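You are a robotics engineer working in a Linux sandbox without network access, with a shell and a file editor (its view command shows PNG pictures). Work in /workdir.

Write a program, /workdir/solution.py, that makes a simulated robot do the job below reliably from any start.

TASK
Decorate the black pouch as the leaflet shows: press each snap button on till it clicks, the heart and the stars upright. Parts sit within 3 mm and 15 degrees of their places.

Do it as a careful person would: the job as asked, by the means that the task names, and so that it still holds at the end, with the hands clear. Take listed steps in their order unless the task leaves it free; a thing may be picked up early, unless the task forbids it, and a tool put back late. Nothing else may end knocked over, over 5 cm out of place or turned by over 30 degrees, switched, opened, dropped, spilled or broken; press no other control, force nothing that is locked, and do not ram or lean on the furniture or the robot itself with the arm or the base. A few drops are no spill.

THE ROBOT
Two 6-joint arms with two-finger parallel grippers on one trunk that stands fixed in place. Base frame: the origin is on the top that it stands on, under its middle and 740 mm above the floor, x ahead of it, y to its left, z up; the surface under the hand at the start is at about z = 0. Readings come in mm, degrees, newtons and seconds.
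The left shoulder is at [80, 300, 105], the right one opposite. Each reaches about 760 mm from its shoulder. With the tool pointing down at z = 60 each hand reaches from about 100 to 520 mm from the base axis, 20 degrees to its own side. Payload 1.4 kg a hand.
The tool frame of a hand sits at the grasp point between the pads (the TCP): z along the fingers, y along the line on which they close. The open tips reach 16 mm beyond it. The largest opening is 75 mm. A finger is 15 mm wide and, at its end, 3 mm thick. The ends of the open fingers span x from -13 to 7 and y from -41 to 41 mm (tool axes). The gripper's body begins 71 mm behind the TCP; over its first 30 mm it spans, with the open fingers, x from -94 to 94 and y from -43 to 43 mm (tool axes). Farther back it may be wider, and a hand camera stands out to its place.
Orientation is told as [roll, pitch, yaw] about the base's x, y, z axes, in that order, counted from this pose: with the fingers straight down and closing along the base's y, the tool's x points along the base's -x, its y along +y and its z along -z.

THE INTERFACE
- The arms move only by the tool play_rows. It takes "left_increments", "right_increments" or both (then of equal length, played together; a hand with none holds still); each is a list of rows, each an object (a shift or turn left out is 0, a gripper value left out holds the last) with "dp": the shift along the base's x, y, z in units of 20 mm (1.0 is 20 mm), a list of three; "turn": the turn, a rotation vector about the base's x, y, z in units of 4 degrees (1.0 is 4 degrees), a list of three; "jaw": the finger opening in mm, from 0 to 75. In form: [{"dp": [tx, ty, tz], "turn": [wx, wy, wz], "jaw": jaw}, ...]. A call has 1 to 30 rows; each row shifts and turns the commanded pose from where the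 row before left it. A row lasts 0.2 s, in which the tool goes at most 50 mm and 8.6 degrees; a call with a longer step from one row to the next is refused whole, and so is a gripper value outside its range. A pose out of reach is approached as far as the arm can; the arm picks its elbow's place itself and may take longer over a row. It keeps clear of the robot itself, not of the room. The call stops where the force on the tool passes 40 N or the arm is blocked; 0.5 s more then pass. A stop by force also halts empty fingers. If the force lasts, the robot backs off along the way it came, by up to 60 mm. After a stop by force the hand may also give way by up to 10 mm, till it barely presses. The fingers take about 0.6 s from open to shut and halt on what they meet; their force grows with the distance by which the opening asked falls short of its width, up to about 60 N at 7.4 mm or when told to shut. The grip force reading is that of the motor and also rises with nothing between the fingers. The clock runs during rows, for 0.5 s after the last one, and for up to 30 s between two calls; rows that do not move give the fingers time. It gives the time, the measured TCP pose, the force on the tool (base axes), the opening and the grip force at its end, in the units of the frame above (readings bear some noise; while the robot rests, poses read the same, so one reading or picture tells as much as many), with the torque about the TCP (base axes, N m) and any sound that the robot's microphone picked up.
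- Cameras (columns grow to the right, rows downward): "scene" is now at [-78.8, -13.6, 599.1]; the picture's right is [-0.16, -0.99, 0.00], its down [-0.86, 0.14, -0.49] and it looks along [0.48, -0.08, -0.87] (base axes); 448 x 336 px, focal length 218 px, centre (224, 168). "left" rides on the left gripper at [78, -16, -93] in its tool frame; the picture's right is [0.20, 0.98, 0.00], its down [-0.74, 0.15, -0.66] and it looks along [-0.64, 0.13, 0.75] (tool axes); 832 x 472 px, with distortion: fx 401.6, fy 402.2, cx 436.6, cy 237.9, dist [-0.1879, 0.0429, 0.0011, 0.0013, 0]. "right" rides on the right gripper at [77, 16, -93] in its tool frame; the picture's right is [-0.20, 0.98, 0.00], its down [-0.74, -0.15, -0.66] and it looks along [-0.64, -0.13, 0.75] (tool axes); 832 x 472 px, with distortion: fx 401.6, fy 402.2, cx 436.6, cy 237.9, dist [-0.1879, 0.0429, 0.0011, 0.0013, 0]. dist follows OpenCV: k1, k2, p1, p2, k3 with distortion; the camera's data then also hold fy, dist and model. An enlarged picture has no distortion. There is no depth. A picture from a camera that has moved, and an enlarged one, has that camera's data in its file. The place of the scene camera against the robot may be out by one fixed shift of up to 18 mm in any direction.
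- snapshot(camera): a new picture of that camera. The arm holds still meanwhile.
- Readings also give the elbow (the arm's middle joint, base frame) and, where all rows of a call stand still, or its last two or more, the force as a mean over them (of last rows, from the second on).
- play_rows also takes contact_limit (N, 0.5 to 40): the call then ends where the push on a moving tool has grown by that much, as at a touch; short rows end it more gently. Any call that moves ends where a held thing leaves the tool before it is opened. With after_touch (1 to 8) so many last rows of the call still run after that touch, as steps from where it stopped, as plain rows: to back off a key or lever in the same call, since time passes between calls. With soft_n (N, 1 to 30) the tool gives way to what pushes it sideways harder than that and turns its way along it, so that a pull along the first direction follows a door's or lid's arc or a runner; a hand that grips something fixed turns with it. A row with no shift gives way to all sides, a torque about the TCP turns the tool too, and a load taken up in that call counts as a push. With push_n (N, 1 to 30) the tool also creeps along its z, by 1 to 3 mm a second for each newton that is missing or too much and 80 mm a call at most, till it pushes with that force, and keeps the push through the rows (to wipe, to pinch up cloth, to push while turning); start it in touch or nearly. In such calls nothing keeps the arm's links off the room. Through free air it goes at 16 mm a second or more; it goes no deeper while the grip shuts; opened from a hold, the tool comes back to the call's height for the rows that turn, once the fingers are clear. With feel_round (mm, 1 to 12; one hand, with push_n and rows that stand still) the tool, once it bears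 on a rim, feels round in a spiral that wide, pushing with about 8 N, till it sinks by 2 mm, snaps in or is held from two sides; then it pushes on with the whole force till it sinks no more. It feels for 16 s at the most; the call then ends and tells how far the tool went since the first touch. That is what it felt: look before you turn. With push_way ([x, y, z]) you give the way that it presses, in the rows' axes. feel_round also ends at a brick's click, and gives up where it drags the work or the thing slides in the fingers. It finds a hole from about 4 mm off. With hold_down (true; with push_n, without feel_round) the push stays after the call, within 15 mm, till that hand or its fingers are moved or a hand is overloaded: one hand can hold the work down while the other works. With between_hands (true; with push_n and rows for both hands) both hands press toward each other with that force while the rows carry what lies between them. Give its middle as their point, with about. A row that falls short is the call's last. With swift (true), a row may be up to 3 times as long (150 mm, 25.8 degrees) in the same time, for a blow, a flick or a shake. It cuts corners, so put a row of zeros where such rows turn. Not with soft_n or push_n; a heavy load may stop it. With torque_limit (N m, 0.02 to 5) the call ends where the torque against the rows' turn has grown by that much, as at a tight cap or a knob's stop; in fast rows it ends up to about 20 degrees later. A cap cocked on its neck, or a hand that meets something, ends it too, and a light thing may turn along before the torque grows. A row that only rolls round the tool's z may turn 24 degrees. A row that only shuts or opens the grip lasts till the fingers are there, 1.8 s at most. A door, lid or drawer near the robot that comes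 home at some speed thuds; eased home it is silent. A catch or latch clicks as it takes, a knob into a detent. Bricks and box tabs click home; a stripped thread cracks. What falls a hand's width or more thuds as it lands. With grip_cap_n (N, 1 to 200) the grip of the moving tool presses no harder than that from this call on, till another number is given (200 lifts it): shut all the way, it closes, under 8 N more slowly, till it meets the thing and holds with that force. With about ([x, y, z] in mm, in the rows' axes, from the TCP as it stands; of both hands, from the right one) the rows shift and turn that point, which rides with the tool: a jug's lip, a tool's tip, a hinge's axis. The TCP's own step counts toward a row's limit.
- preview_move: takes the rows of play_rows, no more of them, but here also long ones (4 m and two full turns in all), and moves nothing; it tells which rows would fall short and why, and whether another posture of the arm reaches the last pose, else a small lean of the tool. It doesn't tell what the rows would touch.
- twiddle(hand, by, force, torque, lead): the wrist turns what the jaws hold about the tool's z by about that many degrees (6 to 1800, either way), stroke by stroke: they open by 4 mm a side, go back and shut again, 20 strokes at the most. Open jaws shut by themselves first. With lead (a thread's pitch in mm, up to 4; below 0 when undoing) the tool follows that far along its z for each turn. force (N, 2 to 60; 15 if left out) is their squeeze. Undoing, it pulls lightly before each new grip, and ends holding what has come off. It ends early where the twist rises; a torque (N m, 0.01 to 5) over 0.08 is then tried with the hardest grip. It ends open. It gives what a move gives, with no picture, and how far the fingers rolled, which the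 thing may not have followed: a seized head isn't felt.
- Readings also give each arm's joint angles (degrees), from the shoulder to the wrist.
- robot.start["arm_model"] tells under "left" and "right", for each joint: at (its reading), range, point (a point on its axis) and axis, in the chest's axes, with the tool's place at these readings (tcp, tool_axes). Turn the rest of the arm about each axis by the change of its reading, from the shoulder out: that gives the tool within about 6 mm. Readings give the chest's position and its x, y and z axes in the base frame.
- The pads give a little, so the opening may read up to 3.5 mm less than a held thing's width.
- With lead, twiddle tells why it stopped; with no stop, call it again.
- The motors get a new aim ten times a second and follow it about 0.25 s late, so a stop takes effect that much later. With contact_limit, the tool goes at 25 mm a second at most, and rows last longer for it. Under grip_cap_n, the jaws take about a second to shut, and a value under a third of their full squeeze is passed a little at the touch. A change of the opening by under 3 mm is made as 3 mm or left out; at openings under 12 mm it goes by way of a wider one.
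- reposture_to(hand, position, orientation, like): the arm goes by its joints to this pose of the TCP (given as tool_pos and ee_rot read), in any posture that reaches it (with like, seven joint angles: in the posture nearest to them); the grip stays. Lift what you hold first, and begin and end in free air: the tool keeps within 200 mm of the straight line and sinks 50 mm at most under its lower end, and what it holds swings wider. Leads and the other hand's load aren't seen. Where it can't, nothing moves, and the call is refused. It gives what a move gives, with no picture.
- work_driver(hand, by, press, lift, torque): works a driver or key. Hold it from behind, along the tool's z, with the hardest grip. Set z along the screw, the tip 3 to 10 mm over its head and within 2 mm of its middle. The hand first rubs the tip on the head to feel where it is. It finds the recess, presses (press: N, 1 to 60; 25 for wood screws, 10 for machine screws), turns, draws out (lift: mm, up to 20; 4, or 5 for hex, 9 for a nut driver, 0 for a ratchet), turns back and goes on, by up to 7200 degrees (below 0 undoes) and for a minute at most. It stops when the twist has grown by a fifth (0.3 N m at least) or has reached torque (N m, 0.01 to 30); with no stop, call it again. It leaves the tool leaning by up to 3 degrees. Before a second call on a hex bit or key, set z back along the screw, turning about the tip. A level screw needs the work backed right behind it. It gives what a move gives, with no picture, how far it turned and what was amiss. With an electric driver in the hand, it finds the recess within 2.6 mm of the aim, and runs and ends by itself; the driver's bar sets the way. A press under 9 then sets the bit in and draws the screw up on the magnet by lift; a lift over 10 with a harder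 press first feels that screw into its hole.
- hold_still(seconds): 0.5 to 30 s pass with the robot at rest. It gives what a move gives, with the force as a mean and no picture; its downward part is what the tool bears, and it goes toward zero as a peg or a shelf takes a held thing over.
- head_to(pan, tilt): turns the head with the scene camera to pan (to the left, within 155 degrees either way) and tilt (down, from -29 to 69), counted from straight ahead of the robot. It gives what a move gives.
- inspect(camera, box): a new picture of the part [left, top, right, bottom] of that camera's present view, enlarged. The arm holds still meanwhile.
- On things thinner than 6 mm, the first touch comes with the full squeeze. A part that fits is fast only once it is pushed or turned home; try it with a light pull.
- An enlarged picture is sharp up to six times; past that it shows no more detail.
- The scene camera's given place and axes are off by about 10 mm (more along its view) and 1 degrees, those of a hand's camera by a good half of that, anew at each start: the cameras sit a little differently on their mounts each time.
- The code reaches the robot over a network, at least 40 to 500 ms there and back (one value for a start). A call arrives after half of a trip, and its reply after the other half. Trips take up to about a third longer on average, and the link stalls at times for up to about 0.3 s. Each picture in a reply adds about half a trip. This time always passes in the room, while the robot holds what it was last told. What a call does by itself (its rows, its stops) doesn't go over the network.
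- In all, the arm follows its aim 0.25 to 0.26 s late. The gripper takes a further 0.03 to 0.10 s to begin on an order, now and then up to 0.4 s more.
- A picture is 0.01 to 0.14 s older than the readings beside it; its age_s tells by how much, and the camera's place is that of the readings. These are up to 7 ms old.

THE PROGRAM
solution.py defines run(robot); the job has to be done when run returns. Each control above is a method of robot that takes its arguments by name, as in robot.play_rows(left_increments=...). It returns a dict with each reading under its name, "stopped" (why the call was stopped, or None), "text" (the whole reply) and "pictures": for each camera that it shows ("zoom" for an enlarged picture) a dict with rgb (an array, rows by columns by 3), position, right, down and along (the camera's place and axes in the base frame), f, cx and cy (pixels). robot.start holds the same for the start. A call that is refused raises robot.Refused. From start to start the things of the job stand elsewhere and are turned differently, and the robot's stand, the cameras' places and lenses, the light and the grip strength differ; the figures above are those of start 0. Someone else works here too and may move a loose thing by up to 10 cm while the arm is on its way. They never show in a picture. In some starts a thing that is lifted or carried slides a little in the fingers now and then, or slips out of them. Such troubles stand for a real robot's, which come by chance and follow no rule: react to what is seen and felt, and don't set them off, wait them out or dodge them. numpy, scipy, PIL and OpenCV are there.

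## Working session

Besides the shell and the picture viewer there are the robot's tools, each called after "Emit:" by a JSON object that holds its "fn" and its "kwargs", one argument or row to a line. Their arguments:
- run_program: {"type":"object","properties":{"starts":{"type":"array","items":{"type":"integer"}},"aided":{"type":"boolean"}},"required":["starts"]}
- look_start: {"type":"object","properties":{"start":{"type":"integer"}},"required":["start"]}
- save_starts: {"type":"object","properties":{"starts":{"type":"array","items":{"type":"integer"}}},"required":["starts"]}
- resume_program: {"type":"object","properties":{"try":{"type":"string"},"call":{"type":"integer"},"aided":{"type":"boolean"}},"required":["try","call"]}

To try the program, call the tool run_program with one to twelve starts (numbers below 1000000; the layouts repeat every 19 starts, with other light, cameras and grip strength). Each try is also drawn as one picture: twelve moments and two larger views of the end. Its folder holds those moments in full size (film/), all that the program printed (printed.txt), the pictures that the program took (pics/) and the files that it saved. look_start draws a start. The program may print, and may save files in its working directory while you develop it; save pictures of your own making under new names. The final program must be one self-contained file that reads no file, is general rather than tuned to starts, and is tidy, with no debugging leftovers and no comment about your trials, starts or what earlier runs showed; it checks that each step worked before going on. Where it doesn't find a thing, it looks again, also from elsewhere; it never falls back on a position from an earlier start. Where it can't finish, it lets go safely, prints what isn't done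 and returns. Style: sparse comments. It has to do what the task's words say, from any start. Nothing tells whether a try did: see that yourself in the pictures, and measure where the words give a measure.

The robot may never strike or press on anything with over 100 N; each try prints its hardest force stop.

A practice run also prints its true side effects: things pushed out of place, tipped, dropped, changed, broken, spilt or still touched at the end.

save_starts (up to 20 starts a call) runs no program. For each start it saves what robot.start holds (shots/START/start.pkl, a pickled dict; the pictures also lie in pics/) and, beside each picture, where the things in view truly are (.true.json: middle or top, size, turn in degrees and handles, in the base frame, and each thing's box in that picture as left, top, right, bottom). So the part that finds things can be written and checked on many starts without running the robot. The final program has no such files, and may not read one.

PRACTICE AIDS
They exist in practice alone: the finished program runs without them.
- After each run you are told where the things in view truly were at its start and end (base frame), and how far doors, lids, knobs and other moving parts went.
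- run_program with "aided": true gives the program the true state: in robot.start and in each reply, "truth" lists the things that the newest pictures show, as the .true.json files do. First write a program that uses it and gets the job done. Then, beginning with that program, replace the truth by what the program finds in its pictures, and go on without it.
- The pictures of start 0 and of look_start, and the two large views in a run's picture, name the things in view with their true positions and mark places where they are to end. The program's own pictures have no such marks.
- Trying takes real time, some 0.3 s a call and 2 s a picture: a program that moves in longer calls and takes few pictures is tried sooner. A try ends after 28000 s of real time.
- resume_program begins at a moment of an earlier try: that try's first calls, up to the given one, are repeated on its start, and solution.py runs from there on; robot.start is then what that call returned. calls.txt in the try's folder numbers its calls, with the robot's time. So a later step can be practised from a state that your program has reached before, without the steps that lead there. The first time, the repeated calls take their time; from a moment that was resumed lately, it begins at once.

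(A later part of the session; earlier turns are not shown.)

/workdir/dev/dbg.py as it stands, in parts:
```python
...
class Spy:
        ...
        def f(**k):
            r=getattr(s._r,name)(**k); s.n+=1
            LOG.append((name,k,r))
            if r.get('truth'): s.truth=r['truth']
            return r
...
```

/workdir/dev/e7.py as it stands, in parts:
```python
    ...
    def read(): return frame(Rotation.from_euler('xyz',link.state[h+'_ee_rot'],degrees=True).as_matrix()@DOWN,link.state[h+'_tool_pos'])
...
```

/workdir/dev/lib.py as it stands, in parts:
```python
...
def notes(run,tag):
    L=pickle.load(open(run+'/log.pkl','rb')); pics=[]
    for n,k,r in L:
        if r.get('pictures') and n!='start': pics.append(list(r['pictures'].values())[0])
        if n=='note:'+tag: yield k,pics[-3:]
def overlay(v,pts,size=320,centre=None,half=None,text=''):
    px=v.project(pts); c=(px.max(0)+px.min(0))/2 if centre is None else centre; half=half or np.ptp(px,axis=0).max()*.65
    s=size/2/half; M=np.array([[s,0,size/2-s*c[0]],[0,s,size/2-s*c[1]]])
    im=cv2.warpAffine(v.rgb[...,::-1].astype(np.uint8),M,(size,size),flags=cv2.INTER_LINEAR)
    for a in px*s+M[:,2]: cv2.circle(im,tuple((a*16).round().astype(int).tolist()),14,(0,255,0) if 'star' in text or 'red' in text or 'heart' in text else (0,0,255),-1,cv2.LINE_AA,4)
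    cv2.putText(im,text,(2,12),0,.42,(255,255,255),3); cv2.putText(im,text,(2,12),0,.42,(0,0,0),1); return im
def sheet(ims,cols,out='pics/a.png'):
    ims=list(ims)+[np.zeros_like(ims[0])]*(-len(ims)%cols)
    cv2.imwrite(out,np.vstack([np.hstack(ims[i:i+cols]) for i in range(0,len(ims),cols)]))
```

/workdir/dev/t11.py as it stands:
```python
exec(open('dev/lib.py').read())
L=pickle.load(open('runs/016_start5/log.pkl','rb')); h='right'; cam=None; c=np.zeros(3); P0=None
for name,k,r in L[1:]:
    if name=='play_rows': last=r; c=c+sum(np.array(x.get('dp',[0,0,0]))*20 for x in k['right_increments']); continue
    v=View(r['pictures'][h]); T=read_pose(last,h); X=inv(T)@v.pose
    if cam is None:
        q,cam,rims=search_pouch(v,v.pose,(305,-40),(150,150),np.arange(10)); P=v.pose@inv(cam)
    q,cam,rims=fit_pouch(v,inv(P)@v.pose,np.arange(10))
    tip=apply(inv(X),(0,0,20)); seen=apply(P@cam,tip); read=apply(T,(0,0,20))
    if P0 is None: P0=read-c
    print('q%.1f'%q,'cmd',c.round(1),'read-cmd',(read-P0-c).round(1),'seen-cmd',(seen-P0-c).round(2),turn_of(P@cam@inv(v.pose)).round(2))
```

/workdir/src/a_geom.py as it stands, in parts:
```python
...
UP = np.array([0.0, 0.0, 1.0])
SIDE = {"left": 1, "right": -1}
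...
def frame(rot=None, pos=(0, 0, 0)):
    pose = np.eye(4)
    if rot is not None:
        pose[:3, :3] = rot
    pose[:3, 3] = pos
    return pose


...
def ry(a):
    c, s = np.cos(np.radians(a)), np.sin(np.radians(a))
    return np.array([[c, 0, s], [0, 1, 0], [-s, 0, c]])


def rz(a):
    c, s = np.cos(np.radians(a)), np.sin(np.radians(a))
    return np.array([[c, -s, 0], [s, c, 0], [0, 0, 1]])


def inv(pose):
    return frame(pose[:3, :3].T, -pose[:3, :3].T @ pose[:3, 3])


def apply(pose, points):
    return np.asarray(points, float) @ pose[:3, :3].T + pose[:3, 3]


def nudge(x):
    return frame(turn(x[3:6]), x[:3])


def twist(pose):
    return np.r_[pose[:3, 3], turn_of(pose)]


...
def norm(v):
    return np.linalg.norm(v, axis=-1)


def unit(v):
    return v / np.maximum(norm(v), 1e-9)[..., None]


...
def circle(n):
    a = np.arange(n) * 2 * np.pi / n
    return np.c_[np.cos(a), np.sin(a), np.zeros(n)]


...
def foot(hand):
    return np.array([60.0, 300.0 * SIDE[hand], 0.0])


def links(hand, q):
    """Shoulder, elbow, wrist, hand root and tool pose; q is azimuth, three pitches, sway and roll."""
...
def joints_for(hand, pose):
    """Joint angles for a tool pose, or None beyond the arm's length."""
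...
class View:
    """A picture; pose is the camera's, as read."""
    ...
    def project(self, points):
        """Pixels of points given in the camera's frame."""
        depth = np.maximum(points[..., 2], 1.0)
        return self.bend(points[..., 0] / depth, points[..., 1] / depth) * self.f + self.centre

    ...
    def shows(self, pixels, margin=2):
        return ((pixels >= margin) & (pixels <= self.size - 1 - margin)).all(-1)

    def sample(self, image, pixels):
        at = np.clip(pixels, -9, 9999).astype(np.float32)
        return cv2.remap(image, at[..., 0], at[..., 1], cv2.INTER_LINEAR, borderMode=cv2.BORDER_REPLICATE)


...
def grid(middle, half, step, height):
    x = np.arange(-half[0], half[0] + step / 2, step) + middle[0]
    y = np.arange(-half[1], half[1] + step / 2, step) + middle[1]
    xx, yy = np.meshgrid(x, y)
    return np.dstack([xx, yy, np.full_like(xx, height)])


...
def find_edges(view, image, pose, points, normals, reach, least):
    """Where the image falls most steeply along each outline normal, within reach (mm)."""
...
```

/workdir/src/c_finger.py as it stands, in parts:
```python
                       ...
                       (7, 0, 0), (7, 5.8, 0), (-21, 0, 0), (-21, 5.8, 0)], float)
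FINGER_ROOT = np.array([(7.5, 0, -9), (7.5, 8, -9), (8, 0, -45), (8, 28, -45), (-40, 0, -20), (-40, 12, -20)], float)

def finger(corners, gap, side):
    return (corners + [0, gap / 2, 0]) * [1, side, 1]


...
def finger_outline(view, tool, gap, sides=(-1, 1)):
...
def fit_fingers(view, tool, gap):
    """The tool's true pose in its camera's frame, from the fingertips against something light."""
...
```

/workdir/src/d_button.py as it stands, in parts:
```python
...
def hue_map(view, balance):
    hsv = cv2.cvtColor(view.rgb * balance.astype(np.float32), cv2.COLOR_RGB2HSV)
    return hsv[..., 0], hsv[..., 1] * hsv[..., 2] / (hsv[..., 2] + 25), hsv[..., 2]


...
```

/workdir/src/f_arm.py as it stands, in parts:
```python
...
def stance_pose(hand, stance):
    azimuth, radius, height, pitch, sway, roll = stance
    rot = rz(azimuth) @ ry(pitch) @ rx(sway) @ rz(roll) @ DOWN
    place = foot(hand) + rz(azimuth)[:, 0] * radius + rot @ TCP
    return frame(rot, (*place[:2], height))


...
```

Emit:
{"fn": "resume_program", "kwargs": {
  "try": "runs/012_start5",
  "call": 44,
  "aided": true
}}

```text
start 5: the program ran to its end; ended at 70 s after 29 calls; force stops 0; side effects: sp blue is still touched; picture: runs/016_start5/film.png
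truly, at the start (base frame, mm): leather pouch middle [305.0, -40.0, 7.0], turned -90.0 degrees; round snap button middle [180.0, 17.0, 8.0], turned 18.0 degrees; star snap button middle [411.0, -7.0, 6.0], turned 50.0 degrees; round snap button middle [411.0, -58.0, 8.0], turned 132.0 degrees; round snap button middle [210.0, 279.0, 8.0], turned 152.0 degrees; round snap button middle [81.0, 111.0, 8.0], turned 132.0 degrees; round snap button middle [416.0, -150.0, 8.0], turned 22.0 degrees; round snap button middle [209.0, -152.0, 8.0], turned 116.0 degrees; heart snap button middle [423.0, -228.0, 7.0], turned 61.0 degrees; star snap button middle [83.0, -134.0, 6.0], turned 127.0 degrees; round snap button middle [161.0, -33.0, 8.0], turned -36.0 degrees; spare snap button middle [318.0, -260.0, 17.0], turned -90.0 degrees; spare snap button middle [318.0, 224.0, 17.0], turned -90.0 degrees; button board middle [295.0, -260.0, 6.0], turned -90.0 degrees; button board middle [295.0, 180.0, 6.0], turned -90.0 degrees; leaflet middle [567.0, -14.0, 133.0], turned -90.0 degrees
truly, at the end (base frame, mm): leather pouch middle [305.0, -40.0, 7.0], turned -90.0 degrees; round snap button middle [180.0, 17.0, 8.0], turned 18.0 degrees; star snap button middle [411.0, -7.0, 6.0], turned 50.0 degrees; round snap button middle [411.0, -58.0, 8.0], turned 132.0 degrees; round snap button middle [210.0, 279.0, 8.0], turned 152.0 degrees; round snap button middle [81.0, 111.0, 8.0], turned 132.0 degrees; round snap button middle [416.0, -150.0, 8.0], turned 22.0 degrees; round snap button middle [318.0, -99.0, 33.0], turned 114.0 degrees; heart snap button middle [423.0, -228.0, 7.0], turned 61.0 degrees; star snap button middle [83.0, -134.0, 6.0], turned 127.0 degrees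; round snap button middle [161.0, -33.0, 8.0], turned -36.0 degrees; spare snap button middle [318.0, 224.0, 17.0], turned -90.0 degrees; spare snap button middle [318.0, -260.0, 17.0], turned -90.0 degrees; button board middle [295.0, -260.0, 6.0], turned -90.0 degrees; button board middle [295.0, 180.0, 6.0], turned -90.0 degrees; leaflet middle [567.0, -14.0, 133.0], turned -90.0 degrees
[ 0.9  -0.9  -1.29  1.66 -1.2   1.5 ] [ 0.23  0.7  10.99]
```

```bash
cd /workdir && sed -i "s/014_start5/016_start5/; s/'seen-read',(seen-read).round(2)/'seen-cmd',(seen-P0-c).round(2)/" dev/t11.py && python3 dev/t11.py
```

```text
q6.1 cmd [ 0.5 -0.9  1.1] read-cmd [0. 0. 0.] seen-cmd [-0.  0.  0.] [-0. -0. -0.]
q6.6 cmd [-1.9  1.3  2.8] read-cmd [ 0.  -0.1  1.5] seen-cmd [-0.05  0.08  1.45] [ 0.05 -0.07 -0.  ]
q6.5 cmd [0.4 0.9 2.1] read-cmd [-0.9 -0.4  0.7] seen-cmd [-0.89 -0.35  0.41] [ 0.03 -0.07  0.02]
q6.2 cmd [1.7 1.3 1. ] read-cmd [-0.1 -1.   0.8] seen-cmd [ 0.01 -1.06  0.47] [ 0.06 -0.11  0.01]
q6.2 cmd [ 1.4 -1.9  2.5] read-cmd [-0.4 -0.3  0.5] seen-cmd [-0.32 -0.22  0.46] [-0.01 -0.02  0.03]
q6.4 cmd [-1.3  1.5  2.1] read-cmd [ 0.3 -0.3  0.6] seen-cmd [ 0.13 -0.33  0.65] [ 0.05 -0.1  -0.01]
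q6.2 cmd [-0.8 -0.3  1.1] read-cmd [ 0.5 -0.2  0.7] seen-cmd [ 0.57 -0.12  0.78] [ 0.01 -0.07  0.02]
q6.5 cmd [-1.5  0.7  2.3] read-cmd [-0.  -0.6  0.8] seen-cmd [ 0.05 -0.45  0.65] [ 0.06 -0.09  0.04]
q6.4 cmd [ 0.5 -0.5  3. ] read-cmd [0.1 0.3 0.1] seen-cmd [ 0.09  0.4  -0.2 ] [ 0.06 -0.1  -0.03]
q6.7 cmd [1.9 0.7 2.3] read-cmd [0.4 0.4 0.5] seen-cmd [0.53 0.21 0.28] [ 0.02 -0.11 -0.  ]
q6.3 cmd [ 0.8 -0.4  1.3] read-cmd [0.9 0.4 0.6] seen-cmd [0.65 0.42 0.33] [ 0.05 -0.11 -0.05]
q6.0 cmd [0.9 0.1 1.6] read-cmd [ 1.  -0.2 -0. ] seen-cmd [ 0.93 -0.26 -0.1 ] [ 0.03 -0.08  0.01]
q6.4 cmd [-0.1  1.6  2.9] read-cmd [1.4 0.8 0.2] seen-cmd [ 1.5   0.78 -0.19] [ 0.01 -0.06  0.04]
q6.5 cmd [-0.6  0.3  1.6] read-cmd [ 1.   1.  -0.1] seen-cmd [ 0.79  0.61 -0.43] [-0.01  0.01 -0.04]
```

```bash
cd /workdir
cat > dev/t14.py <<'E'
exec(open('dev/lib.py').read())
ims=[]
for run in ('runs/010_start9','runs/010_start15'):
  for k,pics in notes(run,'fingers'):
    v=View(pics[-1])
    if k['gap']>70: tool,q=fit_fingers(v,k['X'],k['gap']); print(q,twist(inv(k['X'])@tool))
    if k['gap']>30:
      for side in (-1,1):
        p=apply(tool,finger_outline(v,tool,k['gap'],[side])[0])
        ims.append(overlay(v,p,300,v.project(apply(tool,finger(np.array([0,2,9.]),k['gap'],side))),70))
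sheet(ims,4)
E
python3 dev/t14.py
```

```text
0.7446808510638298 [ 9.6  -3.34 -4.92  0.09 -0.77  0.03]
0.7446808510638298 [-5.99  7.46  7.04 -0.68 -0.84 -0.28]
0.7553191489361702 [-3.38 -0.63  7.07  0.23 -0.71 -0.33]
```

View /workdir/pics/a.png

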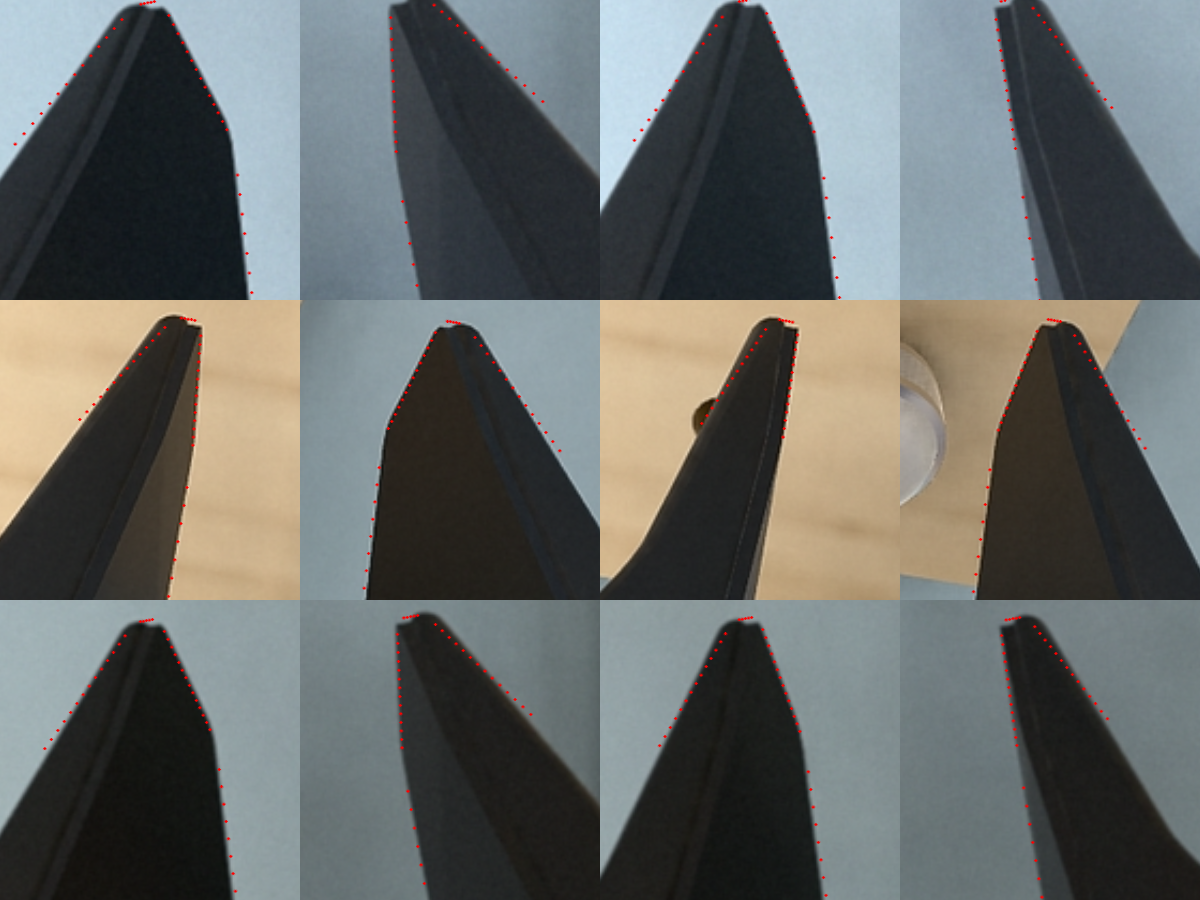

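```bash
cd /workdir && cat > dev/t14.py <<'E'
exec(open('dev/lib.py').read())
D=[];tools=[];X=[]
for run in ('runs/010_start9','runs/010_start15'):
  for k,pics in notes(run,'fingers'):
    v=View(pics[-1])
    if k['gap']>70: tool,q=fit_fingers(v,k['X'],k['gap']); tools.append(twist(inv(k['X'])@tool)); X.append(k['X'])
    if k['gap']>30: D.append((v,-v.grey/np.percentile(v.grey,70),k['gap'],len(tools)-1))
def model(p):
    t0,t1,f0,f1,zi,e=p
    return np.array([(7,e,zi),(7,t0,15.9),(f0,e,zi),(f0,t0,15.9),(7,e,0),(7,t1,0),(f1,e,0),(f1,t1,0)],float)
p=np.array([1.9,5.8,-5,-21,15.7,0]); xs=np.array(tools)
for it in range(6):
    FINGER_END=model(p); obs=[]
    for v,dark,gap,i in D:
        T=X[i]@nudge(xs[i]); pts,n=finger_outline(v,T,gap); f,seen,sc=find_edges(v,dark,T,pts,n,1.0,.08)
        J=[]
        for d in np.eye(6)*1e-3:
            FINGER_END=model(p+d); J.append((finger_outline(v,T,gap)[0]-pts)*1e3)
        FINGER_END=model(p); obs.append((v,i,pts[seen],np.array(J)[:,seen],n[seen],f[seen],sc))
    def res(z):
        dp=z[:6]; x=z[6:].reshape(-1,6)
        return np.concatenate([((v.project(apply(X[i]@nudge(x[i]),pts+np.tensordot(dp,J,1)))-f)*n).sum(1)/sc/.1 for v,i,pts,J,n,f,sc in obs]+[(x/[5,5,5,.4,.4,.4]).ravel(),dp/[1,1,1,1,1,.001]])
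    r=least_squares(res,np.r_[np.zeros(6),xs.ravel()],loss='soft_l1'); p=p+r.x[:6]; xs=r.x[6:].reshape(-1,6); print(p,np.median(np.abs(r.fun))*.1)
print(xs); FINGER_END=model(p)
for v,dark,gap,i in D: t,q=fit_fingers(v,X[i],gap); print(q,twist(inv(X[i])@t))
E
python3 dev/t14.py
```

```text
[  2.95   5.68  -3.85 -17.49  15.13   0.  ] 0.037552047233246504
[  2.87   5.62  -3.82 -17.61  15.07   0.  ] 0.0328350567940109
[  2.86   5.62  -3.83 -17.6   15.05   0.  ] 0.03242335197074292
[  2.86   5.62  -3.83 -17.59  15.05   0.  ] 0.03252312094561417
[  2.86   5.62  -3.83 -17.59  15.05   0.  ] 0.03249138568197244
[  2.86   5.62  -3.83 -17.6   15.05   0.  ] 0.03211104906252558
[[ 8.9  -3.44 -4.06 -0.14  0.55 -0.08]
 [-6.73  7.53  7.98 -0.65  0.03 -0.25]
 [-4.03 -0.78  7.93 -0.11 -0.17 -0.52]]
0.9893617021276596 [ 8.96 -3.56 -4.07 -0.37  0.39 -0.27]
1.0 [ 9.08 -3.44 -4.43 -0.4   0.47 -0.29]
0.9893617021276596 [-6.64  7.66  7.88 -0.28  0.02  0.04]
0.95 [-6.54  7.5   7.64 -0.51  0.05 -0.08]
1.0 [-4.02 -0.84  7.97 -0.22 -0.23 -0.64]
1.0 [-3.9  -0.76  7.58 -0.29  0.1  -0.6 ]
```

```bash
cd /workdir && python3 - <<'E'
s=open('src/c_finger.py').read()
i=s.index('FINGER_END'); j=s.index('FINGER_ROOT')
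s=s[:i]+'''FINGER_END = np.array([(7, 0, 15.05), (7, 2.86, 15.9), (-3.8, 0, 15.05), (-3.8, 2.86, 15.9),
                       (7, 0, 0), (7, 5.6, 0), (-17.6, 0, 0), (-17.6, 5.6, 0)])
'''+s[j:]
open('src/c_finger.py','w').write(s)
E
cat > src/e_room.py <<'E'


# ---------------------------------------------------------------- the table, and what the arms must keep clear of

JOINT_RANGE = {"left": np.array([(-173, 148), (-88, 118), (2, 175), (-88, 88), (-88, 88), (-118, 118)]),
               "right": np.array([(-148, 173), (-88, 118), (2, 175), (-88, 88), (-88, 88), (-118, 118)])}
LEAFLET_HALF, LEAFLET_DEPTH, LEAFLET_TOP, LEAFLET_LEAN = 210.0, 193.0, 265.0, np.radians(20)
HAND_BALLS = np.array([(-79, 28, -87, 16), (-79, -28, -87, 16), (-5, 28, -87, 16), (-5, -28, -87, 16),
                       (-44, 0, -108, 38), (-44, 0, -155, 38), (-40, 0, -55, 18)], float)
CELL = 5.0


def bulk(hand, q, gap):
    """Balls that cover the hand and the wrist, as centres and radii; the last two are the fingertips."""
    _, _, wrist, root, tool = links(hand, q)
    balls = np.r_[HAND_BALLS, [(78, -16 * SIDE[hand], -93, 20), (-12, gap / 2 + 6, -35, 18), (-12, -gap / 2 - 6, -35, 18),
                               (0, gap / 2, 8, 9), (0, -gap / 2, 8, 9)]]
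    motor = root + 58 * rz(q[0]) @ ry(q[1:4].sum() - 180)[:, 0]
    return np.r_[[wrist, motor], apply(tool, balls[:, :3])], np.r_[45, 35, balls[:, 3]]


def from_rod(points, a, b):
    t = np.clip((points - a) @ (b - a) / ((b - a) @ (b - a)), 0, 1)
    return norm(points - a - t[:, None] * (b - a))


def self_clearance(hand, q):
    """The room between a hand and the robot's own parts."""
    centres, radii = bulk(hand, q, 45)
    shoulder, elbow = links(hand, q)[:2]
    other = foot(hand) * [1, -1, 1]
    rods = [(foot(hand), shoulder, 66), (shoulder, elbow, 48), (np.zeros(3), 600 * UP, 50), (other, other + 450 * UP, 110)]
    radii[6] += 36
    return min((from_rod(centres, a, b) - radii - r).min() for a, b, r in rods)


def robot_mask(view, joints):
    """The pixels of a scene picture that the arms and the camera's pole may cover."""
    mask = np.zeros(view.grey.shape, np.uint8)
    chains = [[np.zeros(3), 420 * UP]]
    for hand, q in joints.items():
        *parts, tool = links(hand, q)
        chains.append([foot(hand), *parts, apply(tool, (0, 0, -15))])
    for chain in chains:
        for a, b in zip(chain, chain[1:]):
            for point in apply(inv(view.pose), np.linspace(a, b, 12)):
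                if point[2] > 80:
                    middle = np.clip(view.project(point), -9999, 9999).astype(int).tolist()
                    cv2.circle(mask, middle, int(62 * view.f[0] / point[2]), 1, -1)
    return mask > 0


def mat_map(hues):
    hue, sat, value = hues
    tinted = (np.abs(hue - 198) < 26) & (sat > 0.075) & (sat < 0.42)
    return tinted & (value > 0.42 * np.percentile(value[tinted], 75)) if tinted.any() else tinted


class Room:
    """A map of the table from the scene camera, with the leaflet and the wall behind it."""

    def __init__(self):
        self.cells = grid((250, 0), (900, 900), CELL, 0)
        self.mat, self.paper, self.dark = np.zeros((3, *self.cells.shape[:2]), bool)
        self.table = np.ones_like(self.mat)
        self.leaflet = self.wall = None

    def at(self, layer, points):
        index = np.rint((np.asarray(points)[..., :2] - self.cells[0, 0, :2]) / CELL).astype(int)
        index = np.clip(index, 0, len(self.cells) - 1)
        return layer[index[..., 1], index[..., 0]]

    def add(self, view, balance, hidden):
        local = apply(inv(view.pose), self.cells)
        pixels = view.project(local)
        hues = hue_map(view, balance)
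        mat = mat_map(hues)
        level = hues[2] / np.median(hues[2][mat]) if mat.any() else np.ones(mat.shape)
        seen = view.shows(pixels) & (local[..., 2] > 50) & (view.sample(hidden.astype(np.float32), pixels) == 0)
        paper = ~mat & (level > 0.55) & (hues[1] < 0.22)
        for layer, image in ((self.mat, mat), (self.paper, paper), (self.dark, level < 0.42)):
            layer[seen] = view.sample(image.astype(np.float32), pixels)[seen] > 0.5

    def find_bounds(self):
        """Find the mat's outline, then the leaflet's foot within it, then the wall."""
        solid = cv2.morphologyEx(self.mat.astype(np.uint8), cv2.MORPH_OPEN, np.ones((5, 5)))
        count, labels = cv2.connectedComponents(cv2.dilate(solid, np.ones((25, 25))))
        if count < 2:
            return False
        solid = solid * (labels == 1 + np.bincount(labels[solid > 0])[1:].argmax())
        corners = cv2.boxPoints(cv2.minAreaRect(cv2.findNonZero(solid.astype(np.uint8))))
        self.table = cv2.fillConvexPoly(np.zeros_like(solid, np.uint8), np.rint(corners).astype(np.int32), 1) > 0
        inner = ndimage.distance_transform_edt(self.table) * CELL > 70
        level = (self.paper * 1.0 - self.mat).astype(np.float32)
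        best = 0.2, None
        for way in np.arange(-90, 90.1, 1.5):
            across = rz(way)
            points = grid((450, 0), (350, 800), CELL, 0) @ across.T
            strip = cv2.blur(self.at(level, points), (3, int(2 * LEAFLET_HALF / CELL) + 1))
            step = (np.roll(strip, -2, 1) - np.roll(strip, 2, 1)) / 2 * self.at(inner, points)
            k = np.unravel_index(step[:, 3:-3].argmax(), step[:, 3:-3].shape)
            if step[:, 3:-3][k] > best[0]:
                best = step[:, 3:-3][k], frame(across, points[:, 3:-3][k])
        if best[1] is None:
            return False
        self.leaflet = best[1]
        corners = np.c_[corners * CELL + self.cells[0, 0, :2], np.zeros(4)]
        sides = unit(corners - np.roll(corners, 1, 0))
        back = sides[(sides @ self.leaflet[:3, 0]).argmax()]
        self.wall = back, max((corners @ back).max(), self.leaflet[:3, 3] @ back + 150)
        return True

    def clearance(self, centres, radii):
        if self.leaflet is None:
            return np.inf
        x, y, z = apply(inv(self.leaflet), centres).T
        face = (np.abs(x - LEAFLET_DEPTH / 2) - LEAFLET_DEPTH / 2) * np.cos(LEAFLET_LEAN) + z * np.sin(LEAFLET_LEAN)
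        gaps = np.c_[face, np.abs(y) - LEAFLET_HALF - 10, z - LEAFLET_TOP]
        leaflet = norm(np.maximum(gaps, 0)) + np.minimum(gaps.max(1), 0)
        return (np.minimum(leaflet, self.wall[1] - centres @ self.wall[0]) - radii).min()

    def open_table(self, place):
        """Whether a place that a camera sees is on the table and not a picture on the leaflet."""
        if self.leaflet is None:
            return True
        x, y, _ = apply(inv(self.leaflet), place)
        return self.at(self.table, place) and not (x > 0 and abs(y) < LEAFLET_HALF + 5 + 0.45 * x)

    def elbow_room(self, place):
        """How far the bare mat reaches all round a place."""
        return self.at(ndimage.distance_transform_edt(self.mat & self.table) * CELL, place)

    def dark_places(self):
        """Where the pouch may be, the likeliest first."""
        share = cv2.blur((self.dark & self.table).astype(np.float32), (21, 21))
        share = cv2.GaussianBlur(share, (0, 0), 5)
        top = (share == ndimage.maximum_filter(share, 25)) & (share > 0.25)
        return [place for place in self.cells[top][np.argsort(-share[top])] if self.open_table(place)][:4]
E
cat > dev/t15.py <<'E'
exec(open('dev/lib.py').read())
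import re
for k,_ in notes('runs/015_start9','scan'):
    m=re.search(r'\(row (\d+): ([^;]*);',k['text'])
    if not m: continue
    i=int(m[1])-1
    print(k['st'][i],[round(self_clearance('right',joints_for('right',stance_pose('right',k['st'][j])))) for j in (max(i-1,0),i)])
E
python3 dev/t15.py
```

```text
[40, 200, 20, 0, 0, 0] [-16, -25]
[40, 140, 20, 0, 0, 45] [-8, -18]
[40, 120, 20, 0, 0, 90] [-28, -37]
[40, 140, 20, 0, 0, -90] [-8, -18]
[40, 140, 20, 0, 0, 115] [-8, -18]
[40, 180, 20, -20, 0, 0] [-1, -11]
[40, 220, 20, 20, 0, 0] [-8, -17]
[40, 160, 20, 20, 0, 90] [-9, -19]
[40, 220, 20, 35, 0, 0] [-9, -17]
[40, 110, 20, -20, 0, 90] [-19, -29]
[40, 170, 70, 0, 0, 0] [-15, -20]
[40, 140, 70, 0, 0, 45] [3, -7]
[40, 120, 70, 0, 0, 90] [-8, -16]
[40, 120, 70, 0, 0, -90] [-8, -16]
[40, 130, 70, 0, 0, 115] [0, -8]
[40, 160, 70, -20, 0, 0] [-18, -27]
[40, 190, 70, 20, 0, 0] [-16, -23]
[40, 160, 70, 20, 0, 90] [1, -8]
[40, 220, 70, 35, 0, 0] [-9, -16]
[40, 90, 70, -20, 0, 90] [-20, -28]
[40, 200, 20, 0, 0, 0] [-25, -25]
[40, 200, 20, 0, 0, 0] [-25, -25]
[85, 260, 20, 0, 0, 0] [-10, -32]
[110, 200, 20, 0, 0, 90] [-34, -21]
[90, 260, 20, 0, 0, 90] [-32, -52]
[90, 200, 20, 0, 0, -90] [3, -12]
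[75, 260, 20, 0, 0, -90] [-30, -56]
```

```bash
cd /workdir && ls && wc -l src/* dev/*.py
```

```text
dev
pics
runs
shots
solution.py
src
start0
  256 src/a_geom.py
  132 src/b_pouch.py
   68 src/c_finger.py
  226 src/d_button.py
  138 src/e_room.py
  133 src/f_arm.py
   38 dev/base.py
   16 dev/dbg.py
   13 dev/e1.py
    9 dev/e2.py
   16 dev/e3.py
   20 dev/e4.py
   24 dev/e5.py
   78 dev/e6.py
   12 dev/e7.py
   24 dev/e8.py
   18 dev/lib.py
   13 dev/mont.py
   17 dev/t1.py
   13 dev/t10.py
   11 dev/t11.py
   15 dev/t12.py
    9 dev/t13.py
   25 dev/t14.py
    7 dev/t15.py
    6 dev/t2.py
   32 dev/t3.py
   23 dev/t4.py
   23 dev/t5.py
   23 dev/t6.py
   16 dev/t7.py
   12 dev/t8.py
    8 dev/t9.py
 1474 total
```

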